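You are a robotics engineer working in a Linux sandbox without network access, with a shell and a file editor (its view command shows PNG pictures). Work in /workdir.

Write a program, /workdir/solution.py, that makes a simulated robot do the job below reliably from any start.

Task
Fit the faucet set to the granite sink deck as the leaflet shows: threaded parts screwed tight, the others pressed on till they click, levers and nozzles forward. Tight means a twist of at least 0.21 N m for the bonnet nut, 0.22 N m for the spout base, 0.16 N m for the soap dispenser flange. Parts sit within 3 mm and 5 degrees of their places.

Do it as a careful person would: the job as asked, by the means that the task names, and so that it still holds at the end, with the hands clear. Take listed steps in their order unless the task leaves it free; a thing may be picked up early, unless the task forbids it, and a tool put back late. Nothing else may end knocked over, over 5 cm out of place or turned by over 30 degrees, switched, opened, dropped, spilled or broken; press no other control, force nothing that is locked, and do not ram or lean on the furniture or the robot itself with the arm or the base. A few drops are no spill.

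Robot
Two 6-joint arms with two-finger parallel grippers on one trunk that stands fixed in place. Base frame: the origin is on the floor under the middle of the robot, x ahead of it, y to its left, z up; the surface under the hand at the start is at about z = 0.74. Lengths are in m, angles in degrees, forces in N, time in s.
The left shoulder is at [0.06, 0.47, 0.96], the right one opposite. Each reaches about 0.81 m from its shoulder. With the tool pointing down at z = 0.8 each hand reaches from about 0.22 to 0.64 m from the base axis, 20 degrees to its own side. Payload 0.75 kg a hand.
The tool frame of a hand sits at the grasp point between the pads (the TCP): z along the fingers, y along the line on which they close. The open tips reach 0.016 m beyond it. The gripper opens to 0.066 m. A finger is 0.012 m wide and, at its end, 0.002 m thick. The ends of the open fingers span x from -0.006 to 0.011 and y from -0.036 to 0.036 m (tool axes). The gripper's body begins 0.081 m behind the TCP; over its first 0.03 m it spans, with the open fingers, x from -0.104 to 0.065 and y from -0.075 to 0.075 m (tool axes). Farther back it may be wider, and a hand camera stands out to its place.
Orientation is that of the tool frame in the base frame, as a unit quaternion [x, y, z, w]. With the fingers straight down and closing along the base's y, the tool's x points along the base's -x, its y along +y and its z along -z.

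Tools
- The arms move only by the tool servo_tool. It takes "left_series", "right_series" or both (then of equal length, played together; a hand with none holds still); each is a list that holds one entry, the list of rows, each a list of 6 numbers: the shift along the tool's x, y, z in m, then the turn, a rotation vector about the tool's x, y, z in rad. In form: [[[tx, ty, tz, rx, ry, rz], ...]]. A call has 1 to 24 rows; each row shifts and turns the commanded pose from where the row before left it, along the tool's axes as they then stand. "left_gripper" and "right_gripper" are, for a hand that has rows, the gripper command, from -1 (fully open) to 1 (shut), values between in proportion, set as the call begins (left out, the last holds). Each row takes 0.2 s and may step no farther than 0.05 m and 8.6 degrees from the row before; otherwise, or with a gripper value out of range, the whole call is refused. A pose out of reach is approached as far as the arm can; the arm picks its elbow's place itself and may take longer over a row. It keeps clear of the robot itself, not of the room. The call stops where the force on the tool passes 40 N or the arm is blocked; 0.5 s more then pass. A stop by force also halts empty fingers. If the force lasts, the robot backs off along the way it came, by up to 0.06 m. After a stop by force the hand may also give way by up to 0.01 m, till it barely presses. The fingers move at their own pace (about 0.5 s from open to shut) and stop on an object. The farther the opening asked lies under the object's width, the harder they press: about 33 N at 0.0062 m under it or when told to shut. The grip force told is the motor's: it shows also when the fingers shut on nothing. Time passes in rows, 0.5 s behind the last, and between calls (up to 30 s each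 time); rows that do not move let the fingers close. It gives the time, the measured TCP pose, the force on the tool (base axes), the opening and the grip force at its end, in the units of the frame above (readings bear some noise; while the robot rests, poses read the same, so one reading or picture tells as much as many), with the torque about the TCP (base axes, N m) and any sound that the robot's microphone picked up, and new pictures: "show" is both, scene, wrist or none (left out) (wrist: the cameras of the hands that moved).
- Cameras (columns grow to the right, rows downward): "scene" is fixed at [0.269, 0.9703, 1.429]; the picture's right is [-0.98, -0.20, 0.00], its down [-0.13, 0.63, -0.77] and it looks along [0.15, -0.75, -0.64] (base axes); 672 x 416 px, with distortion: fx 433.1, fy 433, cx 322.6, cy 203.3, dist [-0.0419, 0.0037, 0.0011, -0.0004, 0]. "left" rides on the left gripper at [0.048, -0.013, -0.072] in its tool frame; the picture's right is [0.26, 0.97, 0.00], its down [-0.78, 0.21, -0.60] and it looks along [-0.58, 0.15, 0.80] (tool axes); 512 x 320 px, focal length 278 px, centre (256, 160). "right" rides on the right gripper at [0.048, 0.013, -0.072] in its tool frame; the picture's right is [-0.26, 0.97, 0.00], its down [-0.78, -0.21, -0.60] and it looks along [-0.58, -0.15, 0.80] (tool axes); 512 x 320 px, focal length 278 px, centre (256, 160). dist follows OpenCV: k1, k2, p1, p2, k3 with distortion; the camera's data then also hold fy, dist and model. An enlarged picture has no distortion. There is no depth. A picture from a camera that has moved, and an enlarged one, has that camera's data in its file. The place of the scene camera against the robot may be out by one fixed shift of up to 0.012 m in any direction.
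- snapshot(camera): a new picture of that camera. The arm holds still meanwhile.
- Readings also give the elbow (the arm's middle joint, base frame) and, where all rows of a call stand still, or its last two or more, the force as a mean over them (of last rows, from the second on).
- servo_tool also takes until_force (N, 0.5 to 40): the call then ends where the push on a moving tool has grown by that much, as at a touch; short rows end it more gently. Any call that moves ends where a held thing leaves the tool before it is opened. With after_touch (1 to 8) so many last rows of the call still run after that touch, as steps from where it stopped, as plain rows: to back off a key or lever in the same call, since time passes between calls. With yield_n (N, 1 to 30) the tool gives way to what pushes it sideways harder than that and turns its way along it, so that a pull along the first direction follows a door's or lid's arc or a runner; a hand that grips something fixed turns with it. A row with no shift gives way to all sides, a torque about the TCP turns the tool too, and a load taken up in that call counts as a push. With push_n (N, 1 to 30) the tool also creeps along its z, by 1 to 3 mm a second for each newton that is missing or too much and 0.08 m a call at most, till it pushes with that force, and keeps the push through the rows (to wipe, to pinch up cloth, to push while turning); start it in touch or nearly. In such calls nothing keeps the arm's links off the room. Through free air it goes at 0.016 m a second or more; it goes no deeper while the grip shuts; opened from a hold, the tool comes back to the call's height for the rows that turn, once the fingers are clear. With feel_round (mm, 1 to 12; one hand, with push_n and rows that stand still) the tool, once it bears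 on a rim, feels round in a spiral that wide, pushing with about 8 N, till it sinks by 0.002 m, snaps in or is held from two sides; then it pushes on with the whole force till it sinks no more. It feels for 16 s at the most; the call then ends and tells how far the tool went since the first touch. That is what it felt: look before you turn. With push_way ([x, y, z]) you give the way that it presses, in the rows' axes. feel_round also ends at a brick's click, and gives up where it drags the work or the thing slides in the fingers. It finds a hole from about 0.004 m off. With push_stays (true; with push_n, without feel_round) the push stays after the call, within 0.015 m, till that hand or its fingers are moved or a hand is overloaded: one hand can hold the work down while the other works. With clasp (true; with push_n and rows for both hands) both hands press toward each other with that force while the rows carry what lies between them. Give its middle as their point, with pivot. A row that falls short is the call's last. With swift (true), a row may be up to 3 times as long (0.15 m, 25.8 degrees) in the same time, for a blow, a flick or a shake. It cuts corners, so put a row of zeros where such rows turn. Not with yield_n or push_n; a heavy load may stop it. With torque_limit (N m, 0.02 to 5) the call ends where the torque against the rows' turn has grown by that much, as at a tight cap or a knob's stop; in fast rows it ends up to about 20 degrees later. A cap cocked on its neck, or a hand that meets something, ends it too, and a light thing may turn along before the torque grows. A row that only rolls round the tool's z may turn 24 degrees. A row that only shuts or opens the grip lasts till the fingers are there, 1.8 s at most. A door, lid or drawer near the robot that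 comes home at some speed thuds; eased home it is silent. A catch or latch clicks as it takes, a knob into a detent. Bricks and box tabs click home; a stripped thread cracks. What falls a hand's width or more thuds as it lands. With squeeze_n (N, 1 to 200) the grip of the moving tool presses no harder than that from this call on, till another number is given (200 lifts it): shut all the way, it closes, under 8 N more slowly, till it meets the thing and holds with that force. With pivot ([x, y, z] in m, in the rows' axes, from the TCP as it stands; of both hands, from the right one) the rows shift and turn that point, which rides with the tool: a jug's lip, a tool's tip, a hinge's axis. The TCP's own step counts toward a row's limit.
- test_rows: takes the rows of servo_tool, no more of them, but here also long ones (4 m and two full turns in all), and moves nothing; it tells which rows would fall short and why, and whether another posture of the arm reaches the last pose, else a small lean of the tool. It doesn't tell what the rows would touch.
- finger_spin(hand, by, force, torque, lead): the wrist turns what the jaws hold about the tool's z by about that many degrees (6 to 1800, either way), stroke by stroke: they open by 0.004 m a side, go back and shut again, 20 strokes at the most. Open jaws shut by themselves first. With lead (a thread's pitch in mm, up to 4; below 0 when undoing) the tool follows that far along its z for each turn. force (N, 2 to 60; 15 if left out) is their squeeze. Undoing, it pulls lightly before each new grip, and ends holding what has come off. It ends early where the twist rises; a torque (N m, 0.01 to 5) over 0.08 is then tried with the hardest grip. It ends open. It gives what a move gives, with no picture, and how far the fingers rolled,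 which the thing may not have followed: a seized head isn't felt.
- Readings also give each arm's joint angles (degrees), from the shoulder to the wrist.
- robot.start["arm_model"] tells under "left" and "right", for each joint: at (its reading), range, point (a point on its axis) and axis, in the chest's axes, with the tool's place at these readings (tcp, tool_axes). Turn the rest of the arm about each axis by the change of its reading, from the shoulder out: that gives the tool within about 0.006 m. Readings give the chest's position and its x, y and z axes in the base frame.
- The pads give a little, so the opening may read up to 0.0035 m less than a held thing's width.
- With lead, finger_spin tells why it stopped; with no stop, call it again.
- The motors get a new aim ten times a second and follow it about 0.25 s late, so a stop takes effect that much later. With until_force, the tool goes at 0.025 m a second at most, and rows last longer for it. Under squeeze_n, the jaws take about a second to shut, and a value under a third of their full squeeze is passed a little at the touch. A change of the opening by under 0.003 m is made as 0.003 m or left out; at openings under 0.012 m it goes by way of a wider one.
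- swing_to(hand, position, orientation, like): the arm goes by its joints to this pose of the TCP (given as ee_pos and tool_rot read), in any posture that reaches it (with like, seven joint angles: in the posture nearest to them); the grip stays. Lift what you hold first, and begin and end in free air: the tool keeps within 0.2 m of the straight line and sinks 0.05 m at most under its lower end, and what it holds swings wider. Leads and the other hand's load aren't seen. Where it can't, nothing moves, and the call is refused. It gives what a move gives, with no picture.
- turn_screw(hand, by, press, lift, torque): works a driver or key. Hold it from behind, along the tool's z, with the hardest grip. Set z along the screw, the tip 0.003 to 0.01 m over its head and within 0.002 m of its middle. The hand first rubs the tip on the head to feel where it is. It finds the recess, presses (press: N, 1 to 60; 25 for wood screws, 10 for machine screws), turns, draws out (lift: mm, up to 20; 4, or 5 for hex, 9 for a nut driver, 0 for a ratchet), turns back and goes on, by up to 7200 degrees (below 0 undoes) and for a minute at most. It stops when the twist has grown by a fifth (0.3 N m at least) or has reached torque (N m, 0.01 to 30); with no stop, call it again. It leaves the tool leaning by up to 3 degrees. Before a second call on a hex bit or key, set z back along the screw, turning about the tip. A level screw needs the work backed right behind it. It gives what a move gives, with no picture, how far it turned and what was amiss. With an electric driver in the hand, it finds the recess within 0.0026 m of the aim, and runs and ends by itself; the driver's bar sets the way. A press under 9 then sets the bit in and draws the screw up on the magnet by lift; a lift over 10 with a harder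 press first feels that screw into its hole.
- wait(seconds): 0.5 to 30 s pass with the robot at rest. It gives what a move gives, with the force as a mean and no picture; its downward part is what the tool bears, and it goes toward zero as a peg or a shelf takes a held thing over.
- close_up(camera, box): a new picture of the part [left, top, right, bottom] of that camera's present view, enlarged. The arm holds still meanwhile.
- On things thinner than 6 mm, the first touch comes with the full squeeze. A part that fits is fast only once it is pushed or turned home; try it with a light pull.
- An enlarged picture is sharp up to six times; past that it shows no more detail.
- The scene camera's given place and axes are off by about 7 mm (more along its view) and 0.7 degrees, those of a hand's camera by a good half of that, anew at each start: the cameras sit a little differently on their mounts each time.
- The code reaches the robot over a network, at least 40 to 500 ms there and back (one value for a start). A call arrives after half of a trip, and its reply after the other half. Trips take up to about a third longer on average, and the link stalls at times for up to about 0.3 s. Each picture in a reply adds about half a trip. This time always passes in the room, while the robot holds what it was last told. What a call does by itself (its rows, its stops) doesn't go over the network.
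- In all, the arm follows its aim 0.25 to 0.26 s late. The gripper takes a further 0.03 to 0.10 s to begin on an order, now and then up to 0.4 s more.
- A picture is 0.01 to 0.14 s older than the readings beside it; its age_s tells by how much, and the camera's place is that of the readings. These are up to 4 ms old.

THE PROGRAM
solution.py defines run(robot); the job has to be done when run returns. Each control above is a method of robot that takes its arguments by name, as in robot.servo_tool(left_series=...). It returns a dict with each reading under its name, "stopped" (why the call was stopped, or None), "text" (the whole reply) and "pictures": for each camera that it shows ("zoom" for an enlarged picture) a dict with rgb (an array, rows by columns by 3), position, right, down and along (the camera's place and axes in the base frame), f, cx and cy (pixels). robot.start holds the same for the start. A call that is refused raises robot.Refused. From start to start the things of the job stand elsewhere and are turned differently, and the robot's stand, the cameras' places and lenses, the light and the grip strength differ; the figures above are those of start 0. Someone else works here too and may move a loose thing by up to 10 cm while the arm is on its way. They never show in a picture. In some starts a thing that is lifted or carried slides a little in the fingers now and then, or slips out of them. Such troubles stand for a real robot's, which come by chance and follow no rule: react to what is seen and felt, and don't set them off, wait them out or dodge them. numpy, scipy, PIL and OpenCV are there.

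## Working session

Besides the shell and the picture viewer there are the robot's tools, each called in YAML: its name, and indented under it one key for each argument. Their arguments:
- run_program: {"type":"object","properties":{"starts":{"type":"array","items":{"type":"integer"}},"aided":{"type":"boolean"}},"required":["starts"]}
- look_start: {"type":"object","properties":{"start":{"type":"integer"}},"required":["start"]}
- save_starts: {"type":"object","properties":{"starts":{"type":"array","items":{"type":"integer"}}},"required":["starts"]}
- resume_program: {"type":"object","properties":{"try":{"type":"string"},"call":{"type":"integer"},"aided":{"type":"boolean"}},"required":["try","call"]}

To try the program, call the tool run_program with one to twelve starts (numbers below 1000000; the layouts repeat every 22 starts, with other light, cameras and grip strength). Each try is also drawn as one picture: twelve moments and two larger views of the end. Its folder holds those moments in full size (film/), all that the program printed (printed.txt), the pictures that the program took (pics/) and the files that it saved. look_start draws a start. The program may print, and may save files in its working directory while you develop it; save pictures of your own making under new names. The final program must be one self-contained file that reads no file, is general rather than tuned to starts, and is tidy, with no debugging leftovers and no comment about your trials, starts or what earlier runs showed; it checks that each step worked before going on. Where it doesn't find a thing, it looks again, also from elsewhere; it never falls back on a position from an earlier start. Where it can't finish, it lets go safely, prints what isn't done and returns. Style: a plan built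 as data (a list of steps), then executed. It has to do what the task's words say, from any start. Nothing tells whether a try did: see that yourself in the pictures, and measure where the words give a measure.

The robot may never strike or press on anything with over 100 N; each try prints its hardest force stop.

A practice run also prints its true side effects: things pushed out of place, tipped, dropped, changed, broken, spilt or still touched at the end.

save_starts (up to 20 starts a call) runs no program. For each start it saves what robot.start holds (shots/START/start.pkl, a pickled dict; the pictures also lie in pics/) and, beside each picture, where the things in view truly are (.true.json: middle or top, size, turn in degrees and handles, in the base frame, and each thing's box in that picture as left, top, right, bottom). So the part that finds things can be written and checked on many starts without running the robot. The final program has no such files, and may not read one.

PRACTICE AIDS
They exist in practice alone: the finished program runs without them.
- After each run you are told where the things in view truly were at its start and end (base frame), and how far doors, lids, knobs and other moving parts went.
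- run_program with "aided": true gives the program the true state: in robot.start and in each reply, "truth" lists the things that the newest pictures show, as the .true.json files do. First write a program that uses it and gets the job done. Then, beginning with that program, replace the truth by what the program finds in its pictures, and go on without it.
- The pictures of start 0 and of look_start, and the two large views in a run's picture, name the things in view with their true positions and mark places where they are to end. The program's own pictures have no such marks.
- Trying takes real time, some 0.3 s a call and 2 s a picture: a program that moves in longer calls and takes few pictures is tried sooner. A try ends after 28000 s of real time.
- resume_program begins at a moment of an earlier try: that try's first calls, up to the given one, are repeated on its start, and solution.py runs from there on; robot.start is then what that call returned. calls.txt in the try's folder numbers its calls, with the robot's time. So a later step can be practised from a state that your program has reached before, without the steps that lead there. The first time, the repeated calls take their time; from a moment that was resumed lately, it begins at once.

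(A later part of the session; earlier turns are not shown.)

```bash
cd /workdir; wc -l src/*.py; cat src/00_head.py src/10_arm.py
```

```text
   103 src/00_head.py
   268 src/10_arm.py
   202 src/15_shapes.py
   187 src/20_view.py
   135 src/30_fit.py
   133 src/40_scene.py
   101 src/45_find.py
   168 src/50_grasp.py
   187 src/60_route.py
   255 src/70_work.py
   204 src/72_survey.py
    46 src/75_plan.py
   295 src/80_fitter.py
   108 src/85_deck.py
   109 src/90_job.py
  2501 total
"""Fits the faucet set to the granite sink deck.

The robot first calibrates both arms and hand cameras from overlapping pictures of the table, and finds
the deck and the parts by matching shape models to those pictures. It then works through PLAN. Each part
is looked at again, grasped with a tool tilt that can reach its station, measured in the fingers, pressed
or screwed home, and checked. Lengths are in m and angles in rad, unless a name says otherwise.
"""
import contextlib
import copy
import itertools
import math
import operator
from dataclasses import dataclass

import cv2
import numpy as np
from scipy import ndimage
from scipy.optimize import linear_sum_assignment
from scipy.spatial import ConvexHull, cKDTree
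from scipy.spatial.transform import Rotation

MM = 0.001
DEG = math.pi / 180
UP = np.array([0.0, 0.0, 1.0])
TABLE = 0.74


class Failed(Exception):
    """A step did not work."""


class Lost(Failed):
    """A thing is not where it was last seen."""


# ---------------------------------------------------------------- poses (4 x 4 matrices)

def turn(axis, angle):
    """Pose that turns about x (0), y (1) or z (2); the angle may be an array."""
    angle = np.asarray(angle, float)
    pose = np.broadcast_to(np.eye(4), angle.shape + (4, 4)).copy()
    i, j = (axis + 1) % 3, (axis + 2) % 3
    pose[..., i, i] = pose[..., j, j] = np.cos(angle)
    pose[..., j, i] = np.sin(angle)
    pose[..., i, j] = -np.sin(angle)
    return pose


def shift(x=0.0, y=0.0, z=0.0):
    offset = np.stack(np.broadcast_arrays(x, y, z), -1)
    pose = np.broadcast_to(np.eye(4), offset.shape[:-1] + (4, 4)).copy()
    pose[..., :3, 3] = offset
    return pose


def from_step(step):
    """Pose from six numbers: a shift and a rotation vector."""
    step = np.asarray(step)
    pose = shift(step[..., 0], step[..., 1], step[..., 2])
    pose[..., :3, :3] = Rotation.from_rotvec(step[..., 3:]).as_matrix()
    return pose


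def to_step(pose):
    return np.r_[pose[:3, 3], Rotation.from_matrix(pose[:3, :3]).as_rotvec()]


def inverse(pose):
    return np.linalg.inv(pose)


def about(frame, motion):
    """A motion that is given in a frame, as seen from outside."""
    return frame @ motion @ inverse(frame)


def apply(pose, points):
    return points @ np.swapaxes(pose[..., :3, :3], -1, -2) + pose[..., None, :3, 3]


def unit(vectors):
    return vectors / np.maximum(np.linalg.norm(vectors, axis=-1, keepdims=True), 1e-12)


def thinned(points, spacing):
    return points[np.unique(np.floor(points / spacing), axis=0, return_index=True)[1]]


def wrap(angle, period=2 * math.pi):
    return (angle + period / 2) % period - period / 2


def heading(pose):
    return math.atan2(pose[1, 0], pose[0, 0])


def angle_between(a, b):
    return math.acos(np.clip(unit(a) @ unit(b), -1, 1))


def hand_down(yaw, tilt):
    """Tool orientation: fingers down, then leaning by tilt so that they point along the bearing yaw."""
    return turn(2, yaw) @ turn(1, math.pi - np.asarray(tilt))
# ---------------------------------------------------------------- arms

GRIP_OPEN = 0.066
STILL = [0.0] * 6
# How far a joint stays behind its command: by friction, by friction for each N m of load, and by sagging under it.
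FRICTION = np.array([0.13, 0.43, 0.33, 0.1, 0.17, 0.17]) * DEG
FRICTION_BY_LOAD = np.array([0, 0.085, 0, 0, 0, 0]) * DEG
SAG = np.array([0, 0.18, 0.09, 0.5, 0.5, 0]) * DEG
REVERSAL = np.array([0.3, 0.08, 0.3, 0.3, 0.3, 0.3]) * DEG
STIFFNESS = np.array([155, 250, 330, 50, 100, 20])


class Arm:
    """One arm. Joint vectors are true angles: the readings plus the calibrated offsets and sag."""

    def __init__(self, robot, name):
        self.robot, self.name = robot, name
        self.side = 1 if name == "left" else -1
        model = robot.start["arm_model"][name]
        self.used = [i for i, (low, high) in enumerate(model["range"]) if high > low]
        self.signs = np.array([-self.side, 1, 1, -self.side, 1, -self.side])
        self.limits = np.radians(model["range"])[self.used] + np.outer([5, 1.5, 5, 5, 5, 5], [1, -1]) * DEG
        shoulder, elbow, wrist = np.array(model["point"])[self.used][[1, 2, 4]]
        self.shoulder = shoulder + robot.start["chest position"]
        self.upper = np.linalg.norm(elbow - shoulder)
        self.fore = np.linalg.norm(wrist - elbow)
        self.hand = np.linalg.norm(model["tcp"] - wrist)
        self.crank = angle_between(elbow - shoulder, UP) - model["at"][self.used[1]] * DEG
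        self.errors, self.clicks = np.zeros(len(ERROR_SPREAD)), 0
        self.note(robot.start)
        self.goal, self.way, self.trim, self.push = self.q, np.zeros(6), np.zeros(3), 0.0
        self.aim, self.aim_known, self.cut_short = self.aim_for(self.goal), False, False
        self.grip = -1.0
        self.sample = View(self, robot.start["pictures"][name])

    # -- kinematics

    def chain(self, q):
        """Frames of the six joints and of the tool; q may be an array of joint vectors."""
        q = np.moveaxis(np.asarray(q), -1, 0)
        base = shift(*self.shoulder) @ turn(2, q[0])
        upper = base @ turn(1, q[1])
        elbow = upper @ shift(self.upper * math.sin(self.crank), 0, self.upper * math.cos(self.crank)) @ turn(1, q[2])
        fore = elbow @ shift(z=self.fore) @ turn(2, q[3])
        wrist = fore @ turn(1, q[4])
        roll = wrist @ turn(2, q[5])
        return base, upper, elbow, fore, wrist, roll, roll @ shift(z=self.hand)

    def solve(self, tool, near=None):
        """Joint angles for tool poses (NaN where out of reach), with the wrist posture closest to near."""
        wrist = tool[..., :3, 3] - self.hand * tool[..., :3, 2] - self.shoulder
        cosine = ((wrist ** 2).sum(-1) - self.upper ** 2 - self.fore ** 2) / (2 * self.upper * self.fore)
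        bend = np.arccos(np.where(np.abs(cosine) <= 1, cosine, np.nan))
        bearing = np.arctan2(wrist[..., 1], wrist[..., 0])
        lean = (np.arctan2(np.hypot(wrist[..., 0], wrist[..., 1]), wrist[..., 2])
                - np.arctan2(self.fore * np.sin(bend), self.upper + self.fore * np.cos(bend)))
        rest = turn(1, -lean - bend) @ turn(2, -bearing) @ tool
        q = np.stack([bearing, lean - self.crank, bend + self.crank, np.arctan2(rest[..., 1, 2], rest[..., 0, 2]),
                      np.arccos(np.clip(rest[..., 2, 2], -1, 1)), np.arctan2(rest[..., 2, 1], -rest[..., 2, 0])], -1)
        flipped = wrap(q * [1, 1, 1, 1, -1, 1] + [0, 0, 0, math.pi, 0, math.pi])
        if near is None:
            flip = np.abs(q[..., 3]) > 115 * DEG
        else:
            flip = np.abs(wrap(flipped - near)[..., 3]) < np.abs(wrap(q - near)[..., 3])
        return np.where(flip[..., None], flipped, q)

    def reaches(self, q):
        """Within the joint limits, and with the elbow neither stretched nor folded."""
        inside = ((q > self.limits[:, 0]) & (q < self.limits[:, 1])).all(-1)
        return inside & (q[..., 2] > self.crank + 16 * DEG) & (q[..., 2] < 155 * DEG)

    def comfortable(self, q):
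        """Within reach, and away from the straight wrist."""
        return self.reaches(q) & (np.abs(q[..., 4]) > 14 * DEG)

    def axes(self, q):
        frames = self.chain(q)
        return (np.array([frame[:3, 3] for frame in frames[:6]]),
                np.array([frame[:3, k] for frame, k in zip(frames, (2, 1, 1, 2, 1, 2))]), frames[-1])

    def levers(self, q):
        """How far the tool sinks for a unit turn of each joint."""
        pivots, axes, tool = self.axes(q)
        return -np.cross(axes, tool[:3, 3] - pivots)[:, 2]

    def loads(self, q):
        """Rough torque of the arm's own weight on each joint (N m)."""
        pivots, axes, tool = self.axes(q)
        weights = [(1, (pivots[1] + pivots[2]) / 2, 8.0), (2, (pivots[2] + pivots[4]) / 2, 8.0),
                   (5, pivots[4] + 0.09 * tool[:3, 2] - 0.01 * tool[:3, 0], 9.0)]
        return np.array([sum(axes[j] @ np.cross(middle - pivots[j], -weight * UP)
                             for link, middle, weight in weights if link >= j) for j in range(6)])

    def reading_error(self, read):
        loads = self.loads(read)
        return self.errors[:6] + self.errors[6:12] * loads + self.errors[12:18] * np.tanh(loads / 0.05)

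    @property
    def q(self):
        return self.read + self.reading_error(self.read)

    @property
    def pose(self):
        return self.chain(self.q)[-1]

    @property
    def target(self):
        """The pose at which the tool is meant to be."""
        return self.chain(self.goal)[-1]

    @property
    def give(self):
        """How far the tool yields upward for each newton."""
        return (self.levers(self.goal) ** 2 / STIFFNESS).sum()

    # -- motion

    def note(self, reply):
        """Takes over the readings of a reply."""
        self.reply = reply
        tool = shift(*reply[self.name + "_ee_pos"])
        tool[:3, :3] = Rotation.from_quat(reply[self.name + "_tool_rot"]).as_matrix()
        coarse = np.radians(reply[self.name + "_joint angles"])[self.used] * self.signs
        pivots, axes, rough = self.axes(coarse)
        moves = np.cross(axes, rough[:3, 3] - pivots).T
        self.read = coarse + moves.T @ np.linalg.solve(moves @ moves.T + 0.01 * np.eye(3), tool[:3, 3] - rough[:3, 3])
        self.force = np.array(reply.get(self.name + "_mean force", reply[self.name + "_wrist_force"]))
        self.torque = np.array(reply[self.name + "_torque"])
        self.gap = reply[self.name + "_finger_gap"]
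        sounds = reply.get("heard") or ""
        self.clicks += sounds.count("snap") + sounds.count("click") - sounds.count("pop")
        return reply

    def aim_for(self, q):
        """The pose to command so that the soft joints, moving their present way, get to q."""
        loads = self.loads(q)
        lead = (FRICTION + FRICTION_BY_LOAD * np.abs(loads)) * self.way - SAG * loads
        lead += self.levers(q) * self.push / STIFFNESS
        return shift(*self.trim) @ self.chain(q - self.reading_error(q - self.errors[:6]) + lead)[-1]

    def call(self, rows, **options):
        """One servo call. If it is cut short, the robot's command goes on from the measured pose."""
        reply = self.note(self.robot.servo_tool(**{self.name + "_series": [rows], self.name + "_gripper": self.grip}, **options))
        self.cut_short = bool(reply["stopped"]) or "out of reach" in reply["text"]
        if self.cut_short:
            self.goal, self.aim, self.aim_known, self.push = self.q, self.chain(self.read)[-1], False, 0.0
        return reply

    def play(self, path, rest=2, show="none", resumes=3, **options):
        """Moves through joint vectors that lie close together, one row for each.

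        A soft load may seem to leave the fingers for a moment; unless they then close further, the move goes on.
        """
        rows, gap = [], self.gap
        for q in path:
            self.way = np.clip(self.way + (q - self.goal) / REVERSAL, -1, 1)
            if self.push:
                self.way[1:3] = np.sign(self.push)
            self.goal, aim = q, self.aim_for(q)
            step = to_step(inverse(self.aim) @ aim)
            count = int(max(np.linalg.norm(step[:3]) / 0.048, np.linalg.norm(step[3:]) / (8.4 * DEG))) + 1
            poses = [from_step(step * k / count) for k in range(count + 1)]
            rows += [to_step(inverse(a) @ b).tolist() for a, b in zip(poses, poses[1:])]
            self.aim = aim
        rows += [STILL] * rest
        for first in range(-(-len(rows) % 24), len(rows), 24):
            self.call(rows[max(first, 0):first + 24], show=show if first + 24 == len(rows) else "none", **options)
            if self.cut_short:
                break
        if resumes and "left the tool" in (self.reply["stopped"] or "") and abs(self.gap - gap) < 2.5 * MM:
            nearest = np.abs(np.subtract(path, self.goal)).max(1).argmin()
            return self.play(path[nearest:], rest, show, resumes - 1, **options)
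        return self.reply

    def journey(self, path, **options):
        """Like play, but swings through the stretches with a straight wrist, which rows can't always pass."""
        straight = np.abs(np.array(path)[:, 4]) < 10 * DEG
        if not straight.any() or straight[-1]:
            return self.play(path, **options)
        first = straight.argmax()
        after = first + straight[first:].argmin()
        self.play(path[:first])
        if self.cut_short:
            return self.reply
        if not self.swing(path[after]):
            return self.play(path[first:], **options)
        return self.journey(path[after:], **options)

    def legs(self, vias):
        """Joint vectors from the present goal through the vias, about a row apart."""
        path = [self.goal]
        for q in vias:
            tools = self.chain(np.linspace(path[-1], q, 9))[-1]
            steps = np.array([to_step(step) for step in inverse(tools[:-1]) @ tools[1:]])
            rows = max(np.linalg.norm(steps[:, :3], axis=1).max() / 0.04, np.linalg.norm(steps[:, 3:], axis=1).max() / (7.5 * DEG))
            path += list(np.linspace(path[-1], q, int(8 * rows) + 2)[1:])
        return path[1:]

    def through(self, tools):
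        """Joint vectors for a series of tool poses."""
        path = [self.goal]
        for tool in tools:
            path.append(self.solve(tool, path[-1]))
        if np.isnan(path).any():
            raise Failed("out of reach")
        return path[1:]

    def glide(self, tool, step=0.012, **options):
        """Moves the tool in a straight line."""
        start = self.target
        change = to_step(inverse(start) @ tool)
        count = int(max(np.linalg.norm(change[:3]), np.linalg.norm(change[3:]) * 0.15) / step) + 1
        return self.play(self.through([start @ from_step(change * (k + 1) / count) for k in range(count)]), **options)

    def learn_trim(self, gain=(0.7, 0.7, 0.7)):
        """Corrects the following commands by what the arm now falls short of its goal."""
        self.trim = self.trim + np.multiply(gain, (self.target - self.pose)[:3, 3])

    def approach(self, tool, way):
        """Comes up to a pose along a way, with stops at which the aim is corrected; returns False if something holds the tool back."""
        for distance in (0.016, 0.006, 0):
            self.glide(shift(*-distance * way) @ tool, step=0.008 if distance else 0.004)
            if self.cut_short or (self.target - self.pose)[:3, 3] @ way > 5 * MM + distance / 8:
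                return False
            if distance:
                self.learn_trim()
        return True

    def ease(self):
        """Takes a downward push off."""
        self.push = 0
        self.glide(shift(z=(self.pose - self.target)[2, 3] - MM) @ self.target)

    def creep(self, tool):
        """Edges the tool in over a place close by. Only the trim changes, so that no joint jumps as it turns back."""
        for patience in range(16):
            miss = (tool - self.pose)[:3, 3]
            if np.linalg.norm(miss * [1, 1, 0.1]) < (0.3 + 0.035 * patience) * MM or self.cut_short:
                break
            self.trim = self.trim + miss * [0.6, 0.6, 0.3]
            self.play([self.goal])

    def swing(self, q):
        """Goes to q by the joints, which also makes the commanded pose known again; returns False if that is refused."""
        self.trim, self.push = np.zeros(3), 0.0
        aim = self.aim_for(q)
        like = np.zeros(7)
        like[self.used] = np.degrees(q * self.signs)
        try:
            self.note(self.robot.swing_to(hand=self.name, position=aim[:3, 3].tolist(), like=like.tolist(),
                                          orientation=Rotation.from_matrix(aim[:3, :3]).as_quat().tolist()))
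        except self.robot.Refused:
            return False
        self.goal, self.aim, self.aim_known = q, aim, True
        return True

    def set_gap(self, gap):
        self.grip = float(np.clip(1 - 2 * gap / GRIP_OPEN, -1, 1))

    def fingers(self, gap, **options):
        self.set_gap(gap)
        return self.call([STILL] * 2, **options)

    def view(self):
        """The picture that came with the last move, or a new one."""
        if self.name not in self.reply["pictures"]:
            self.call([STILL], show="wrist")
        return View(self, self.reply["pictures"][self.name])
```

```bash
cd /workdir; cat src/75_plan.py src/80_fitter.py
```

```text
# ---------------------------------------------------------------- the plan

@dataclass(frozen=True)
class Step:
    """A part and its station, and how it is fastened there.

    Three heights over the deck (mm) tell where the part first meets its seat, how far it slides in under a
    light touch, and where it is home. It is screwed to a twist (N m), or pressed with up to a push (N), till it
    clicks if it has a catch. A ring is dropped on, and a part that swivels can still be turned in its seat.
    A part whose foot the holding hand can't see is watched from the other hand.
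    """
    part: str
    station: str
    entry: float
    slides: float
    seat: float
    twist: float = 0.0
    push: float = 33.0
    clicks: bool = False
    ring: bool = False
    swivels: bool = False
    watched: bool = False


PLAN = [
    Step("gasket", "spout stud", 25, 12, 0, push=12, ring=True),
    Step("blue cartridge", "cold valve", 22, 18.5, 1),
    Step("red cartridge", "hot valve", 22, 18.5, 1),
    Step("spout base", "spout stud", 25, 8, 3, twist=0.22),
    Step("nut", "cold valve", 25, 21, 13, twist=0.21),
    Step("nut", "hot valve", 25, 21, 13, twist=0.21),
    Step("escutcheon", "cold valve", 29, 0, 0, push=12),
    Step("escutcheon", "hot valve", 29, 0, 0, push=12),
    Step("cold lever", "cold valve", 57, 43, 37, clicks=True),
    Step("hot lever", "hot valve", 57, 43, 37, clicks=True),
    Step("blue button", "cold valve", 69, 65.5, 62, clicks=True),
    Step("red button", "hot valve", 69, 65.5, 62, clicks=True),
    Step("cap", "air gap body", 34, 28, 22, clicks=True),
    Step("cover", "air gap body", 38, 8, 0, clicks=True),
    Step("flange", "soap stud", 15, 8, 0, twist=0.16),
    Step("holder", "sprayer hole", 0, -8, -14, clicks=True),
    Step("pump", "soap stud", 4, -28, -28, push=10),
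    Step("pump head", "soap stud", 50, 45, 39, clicks=True, swivels=True),
    Step("sprayer", "sprayer hole", 26, -4, -4, push=10, swivels=True),
    Step("spout", "spout stud", 43, 19, 14, clicks=True, watched=True),
]
# ---------------------------------------------------------------- fitting parts to the deck

TWIST_FRICTION = 0.1


class Fitter(Surveyor):
    """Sets parts into their seats, fastens them and checks them."""

    def follow_deck(self, views, point, others=()):
        """Corrects the place of the deck and of all on it by views of a point's surroundings; returns the correction."""
        error, score = locate(self.scene.assembly(), np.eye(4), views, (2, 2, 1.2, 0.15, 0.15, 0.4), shift(*point), others)
        if 0 < score < FOUND:
            raise Lost("the deck is not where it was")
        moved = shift(*apply(error, point[None])[0]) @ turn(2, heading(error)) @ shift(*-point)
        self.scene.move_deck(moved)
        return moved

    def seated(self, step, thing):
        """The pose of a part in its seat, turned as it is now."""
        home = self.home(step)
        return home @ turn(2, heading(inverse(home) @ thing.pose))

    def in_line(self, step, thing):
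        """Whether a part is on its station, and so straight that a push can bring it home."""
        offset = np.linalg.norm((thing.pose - self.home(step))[:2, 3])
        return offset < 4 * MM and angle_between(thing.pose[:3, 2], UP) < (16 if step.ring else 5) * DEG

    def headroom(self, step):
        """Height over its seat from which a part is clear of all that stands at its station."""
        home = self.home(step)
        return max(apply(thing.pose, thing.shape.surface)[:, 2].max() for thing in self.scene.things
                   if not thing.loose and np.linalg.norm((thing.pose - home)[:2, 3]) < 0.01) - home[2, 3]

    def line_up(self, step, goal):
        """Brings the load near its seat, and returns the goal as seen from there."""
        arm, mouth = self.arm, shift(z=self.headroom(step)) @ goal
        rim = apply(mouth, lathe((14, -8), (14, 0), (7, 0), sides=12)[0].reshape(-1, 3))
        self.travel(self.lookout(self.places_near(mouth @ inverse(self.hold), (20, 35, 50, 65)), rim, margin=1), show="wrist")
        view = arm.view()
        self.measure_hold()
        return self.follow_deck([view, view.enlarged(rim)], mouth[:3, 3], [(self.load.shape, view.tool @ self.hold)]) @ goal

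    def enter(self, step, seat):
        """Feels for the mouth of the seat with light touches, and returns the tool's seated pose as felt, or None."""
        arm, top, entry = self.arm, self.headroom(step), (step.entry - step.seat) * MM
        inside = ((step.entry + step.slides) / 2 - step.seat) * MM
        stops = np.r_[top + 0.018, np.linspace(top + 0.01, entry + 0.004, 2 + int((top - entry) / 0.008))]
        spots = np.stack(np.meshgrid(*[np.linspace(-5, 5, 21) * MM] * 2), -1)
        chance, spot = np.exp(-0.5 * (spots ** 2).sum(-1) / (1.3 * MM) ** 2), np.zeros(2)
        self.reach(shift(z=stops[0]) @ seat)
        for _ in range(5):
            aim, arm.trim = shift(*spot) @ seat, arm.trim * [1, 1, 0]
            for height in stops:
                arm.glide(shift(z=height) @ aim, step=0.006)
                if height < stops[0] and (arm.pose - arm.target)[2, 3] > 6 * MM:
                    break
                arm.learn_trim((0.7, 0.7, 0.5))
            tried = (arm.pose - seat)[:2, 3]
            if self.press(aim, 8, inside - 1.2 * MM) < inside:
                return shift(*(arm.pose - seat)[:2, 3]) @ seat
            chance *= 1 - 0.85 * np.exp(-(((spots - tried) ** 2).sum(-1) / (1.3 * MM) ** 2) ** 2)
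            spot = spots.reshape(-1, 2)[ndimage.gaussian_filter(chance, 2).argmax()]
            arm.push = 0
            arm.glide(shift(z=top + 0.024) @ aim)
        return None

    @contextlib.contextmanager
    def watching(self, goal):
        """Turns the camera of the idle hand on a place for a while."""
        idle = self.arms[self.arm is self.arms[0]]
        parked, post = idle.goal, shift(0.34, 0.36 * idle.side, 1.06)
        idle.journey(idle.legs([idle.solve(post @ hand_down(math.atan2(*(goal - post)[1::-1, 3]), 25 * DEG))]))
        try:
            yield
        finally:
            idle.journey(idle.legs([parked]))

    def sight_load(self, point):
        """Finds where the load is against the deck near a point, from both hands at once."""
        arm, load = self.arm, self.load
        pose, views = arm.pose @ self.squash @ self.hold, []
        for watcher in self.arms:
            view = watcher.view().enlarged(np.vstack([apply(pose, load.shape.sparse), point + np.array([[1, 1, -1], [-1, -1, -1]]) * 0.026]))
            error, score = locate(self.scene.assembly(), np.eye(4), [view], (2, 2, 2, 0.1, 0.1, 0.1), shift(*point), [(load.shape, pose)])
            views += [view.within(error)] * bool(score > FOUND)
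        spread = (1.5, 1.5, 1.5, 2, 2, 0.1 if self.router.grasps(load).round else 2.5)
        seen, score = locate(load.shape, pose, views, spread, others=self.scene.around(point, load))
        if views and score < FOUND:
            self.doubt_load()
        self.hold = inverse(arm.pose) @ seen @ inverse(pose) @ arm.pose @ self.hold

    def hover(self, goal, heights):
        """Brings the load down over a goal, with stops at which the aim is corrected."""
        self.reach(shift(z=heights[0]) @ goal @ inverse(self.hold))
        for height in heights:
            self.arm.glide(shift(z=height) @ goal @ inverse(self.hold), step=0.006)
            self.arm.learn_trim((0.6, 0.6, 0.5))

    def drop(self, step, goal):
        """Centres a ring just over its stud and lets it fall. Pushed on, it would tip in the fingers and jam."""
        arm, ring = self.arm, self.load
        with self.watching(goal):
            goal = shift(z=(step.entry + 4) * MM) @ self.line_up(step, shift(z=-step.entry * MM) @ goal)
            self.hover(goal, [14 * MM, 7 * MM, 2 * MM])
            self.sight_load(goal[:3, 3])
            arm.creep(shift(*goal[:3, 3] - (arm.pose @ self.hold)[:3, 3]) @ arm.pose)
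            self.let_go()
        ring.pose = self.home(step)
        return True

    def face(self, goal):
        """Turns the load about its axis until it points as the goal does; returns the turn."""
        arm, turned = self.arm, np.eye(4)
        for _ in range(3):
            self.measure_hold()
            pose = arm.pose @ self.hold
            error = heading(inverse(pose) @ goal)
            if abs(error) < 1.2 * DEG:
                break
            fix = about(shift(*pose[:3, 3]), turn(2, error))
            arm.glide(fix @ arm.target, step=0.003, show="wrist")
            turned = fix @ turned
        return turned

    def press(self, seat, force, depth=-1):
        """Pushes straight down until the tool is below the depth or sinks no more; returns its height over the seat.

        What the tool stays behind its command is asked of the joints as a force, so that the push does not slant.
        """
        arm = self.arm
        now, trim, clicks = arm.pose[2, 3] - seat[2, 3], arm.trim, arm.clicks
        height = min(arm.target[2, 3] - seat[2, 3] - arm.push * arm.give, now)
        for _ in range(40):
            before, limit = now, now - 0.003 - force * arm.give
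            height = max(height - 0.004 - min(arm.push, 4) * arm.give, limit)
            level = max(height, now - 0.003)
            arm.learn_trim((0.55, 0.55, 0))
            arm.push = (level - height) / arm.give + 0.1
            arm.glide(shift(z=level) @ seat, step=0.003)
            now = arm.pose[2, 3] - seat[2, 3]
            if arm.cut_short or arm.clicks > clicks or now < depth or height == limit and before - now < 0.4 * MM:
                break
        arm.trim = trim
        self.feel_load()
        return now

    def pull_off(self):
        """Pulls the load straight up until its catch lets go."""
        arm, start = self.arm, self.arm.target
        for arm.push in range(-4, -37, -4):
            arm.glide(shift(z=0.003) @ start, step=0.003)
            if arm.cut_short or (arm.pose - start)[2, 3] > 0.008:
                break
        arm.push = 0

    def stroke(self, pose):
        """The least and the greatest angle by which the hand can go round a part at this pose."""
        arm, hand, relief = self.arm, self.scene.hand, self.scene.relief(self.load)
        angles = np.arange(-130, 131, 5) * DEG
        tools = pose @ turn(2, angles) @ inverse(self.hold)
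        q = arm.solve(tools, arm.goal)
        free = arm.comfortable(q) & np.isfinite(relief.crowding(apply(tools, hand.points(self.grip.gap)), hand.margins))
        smooth = np.abs(np.diff(q, axis=0)).max(1) < 16 * DEG
        low = high = len(angles) // 2
        while high - low < 24:
            ways = [(abs(q[new, 5]), new) for new, link in ((low - 1, low - 1), (high + 1, high))
                    if 0 <= new < len(angles) and free[new] and smooth[link]]
            if not ways:
                break
            low, high = min(low, min(ways)[1]), max(high, min(ways)[1])
        return angles[low], angles[high]

    def screw(self, step, seat):
        """Turns the load home stroke by stroke, then tightens it in small steps; returns the twist reached."""
        arm = self.arm
        self.press(seat, 3)
        arm.ease()
        pose = shift(z=2 * MM) @ seat @ self.hold
        low, high = self.stroke(pose)
        period = 2 * math.pi / self.grip.sides if self.grip.sides else 5 * DEG

        def go_round(start, end, height=0.0, pace=7.5 * DEG, **options):
            angles = np.linspace(start, end, int(abs(end - start) / pace) + 2)[1:]
            arm.play(arm.through(shift(z=height) @ pose @ turn(2, angles) @ inverse(self.hold)), **options)

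        def regrip(start, end):
            arm.fingers(self.grip.gap)
            if not arm.aim_known:
                arm.swing(arm.solve(pose @ turn(2, start) @ inverse(self.hold), arm.goal))
            go_round(start, end)
            arm.learn_trim((0.5, 0.5, 0.5))
            arm.fingers(0)
            return end

        angle, turned, twists = 0.0, 0.0, None
        while turned < 5.5 * 2 * math.pi:
            if angle < low + DEG or not arm.aim_known:
                angle = regrip(angle, angle + (high - angle + DEG) // period * period)
            elif twists is None:
                go_round(angle, low, -1.5 * MM, 6 * DEG, rest=0, torque_limit=0.15)
                reached = heading(inverse(pose) @ arm.pose @ self.hold) if arm.cut_short else low
                angle, turned, twists = reached, turned + max(angle - reached, 5 * DEG), [] if arm.cut_short else None
            else:
                go_round(angle, angle - 3 * DEG, -MM, rest=1)
                angle, twists = angle - 3 * DEG, twists + [arm.torque[2] - TWIST_FRICTION]
                if twists[-1] > 1.7 * step.twist or len(twists) > 12 and max(twists) > 1.15 * step.twist:
                    return max(twists)
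                if len(twists) > 12:
                    twists = None
        raise Failed("the thread does not take")

    def insert(self, step, goal):
        """Sets the load into the mouth of its seat, and returns the tool's seated pose."""
        self.arm.clicks = 0
        for _ in range(3):
            goal = self.line_up(step, goal)
            if step.watched:
                mouth = shift(z=self.headroom(step)) @ goal
                self.hover(mouth, [20 * MM])
                with self.watching(mouth):
                    self.sight_load(mouth[:3, 3])
            seat = self.enter(step, goal @ inverse(self.hold))
            if seat is not None:
                return self.face(goal) @ seat if family(step.part) in KEYED else seat
        raise Failed(f"the {step.part} does not go in")

    def fasten(self, step, seat):
        """Screws or presses the load home and lets go of it; returns whether it was felt or heard to get fast."""
        arm, twist = self.arm, 0.0
        if step.twist:
            twist = self.screw(step, seat)
        else:
            if arm.clicks < 1 or not step.clicks:
                self.press(seat, step.push, -12 * MM)
            arm.ease()
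        self.let_go()
        return twist >= step.twist and (arm.clicks > 0 or not step.clicks)

    def fasten_again(self, step, thing):
        """Presses on the top of a part that is not home yet, or else takes hold of it anew."""
        if family(step.part) not in TOPS:
            move = self.router.regrasp(thing, bool(step.twist))
            self.aim_at(thing, move)
            self.grab(thing, move)
            return self.fasten(step, shift(z=(self.home(step) - thing.pose)[2, 3]) @ self.arm.target) or not step.twist
        top = apply(thing.pose, thing.shape.surface)[:, 2].max() - thing.shape.high[2] - self.home(step)[2, 3]
        thing.pose = self.seated(step, thing)
        move = self.router.push_on(thing)
        self.use(move.arm)
        arm = self.arm
        self.follow_deck([self.look_at(thing, shift(z=top) @ thing.pose @ move.grasp)], thing.middle, [(thing.shape, shift(z=top) @ thing.pose)])
        seat = self.seated(step, thing) @ move.grasp
        arm.set_gap(move.grip.gap)
        self.travel(shift(z=top + 0.03) @ seat)
        arm.approach(shift(z=top + 2 * MM) @ seat, -UP)
        self.press(seat, step.push, -6 * MM)
        arm.ease()
        arm.glide(shift(z=top + 0.03) @ seat)
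        return True

    def straighten(self, step, thing, beyond):
        """Turns a part in its seat towards the front, and beyond by an angle that the fingers' give takes up."""
        move = self.router.next_turn(thing, self.home(step) @ turn(2, beyond))
        if self.aim_at(thing, move):
            self.grab(thing, move)
            arm, start, angle = self.arm, self.arm.target, heading(inverse(thing.pose) @ move.pose)
            angles = np.linspace(0, angle, int(abs(angle) / (4 * DEG)) + 3)[1:]
            arm.play(arm.through(about(thing.pose, turn(2, angles)) @ start), show="wrist")
            self.face(move.pose)
            self.let_go()

    def inspect(self, step, thing, tool):
        """Finds the pose of a part on its station, if it can from near a tool pose."""
        view = self.look_at(thing, tool)
        self.follow_deck([view], thing.pose[:3, 3], [(thing.shape, thing.pose)])
        expected = self.seated(step, thing)
        details = corners(thing.shape) if thing.shape.radius < 0.08 else np.array(list(itertools.product((-0.02, 0.02), (-0.02, 0.02), (0, 0.06))))
        views, others = [view, view.enlarged(apply(expected, details))], self.scene.around(thing.middle, thing)
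        spread = (0.4, 0.4, 3, 0.7, 0.7, 1 if self.router.grasps(thing).round else 10)
        pose, score = locate(thing.shape, expected, views, spread, expected, others)
        if step.ring:
            cocked = shift(z=16 * MM) @ expected
            pose, score = max((pose, score), locate(thing.shape, cocked, views, (1, 1, 4, 11, 11, 0.1), cocked, others, tries=6), key=lambda fit: fit[1])
        if score < FOUND * (1 + step.ring) or (pose - expected)[2, 3] < -4 * MM:
            raise Lost(f"the {step.part} is not on its station")
        thing.pose = pose

    def check(self, step, thing):
        """Looks at a part on its station, and returns its height over its seat and its turn from forward."""
        try:
            self.inspect(step, thing, self.arm.target)
        except Lost:
            self.inspect(step, thing, None)
        home = self.home(step)
        return (thing.pose - home)[2, 3], heading(inverse(home) @ thing.pose) if family(step.part) in KEYED else 0.0
```

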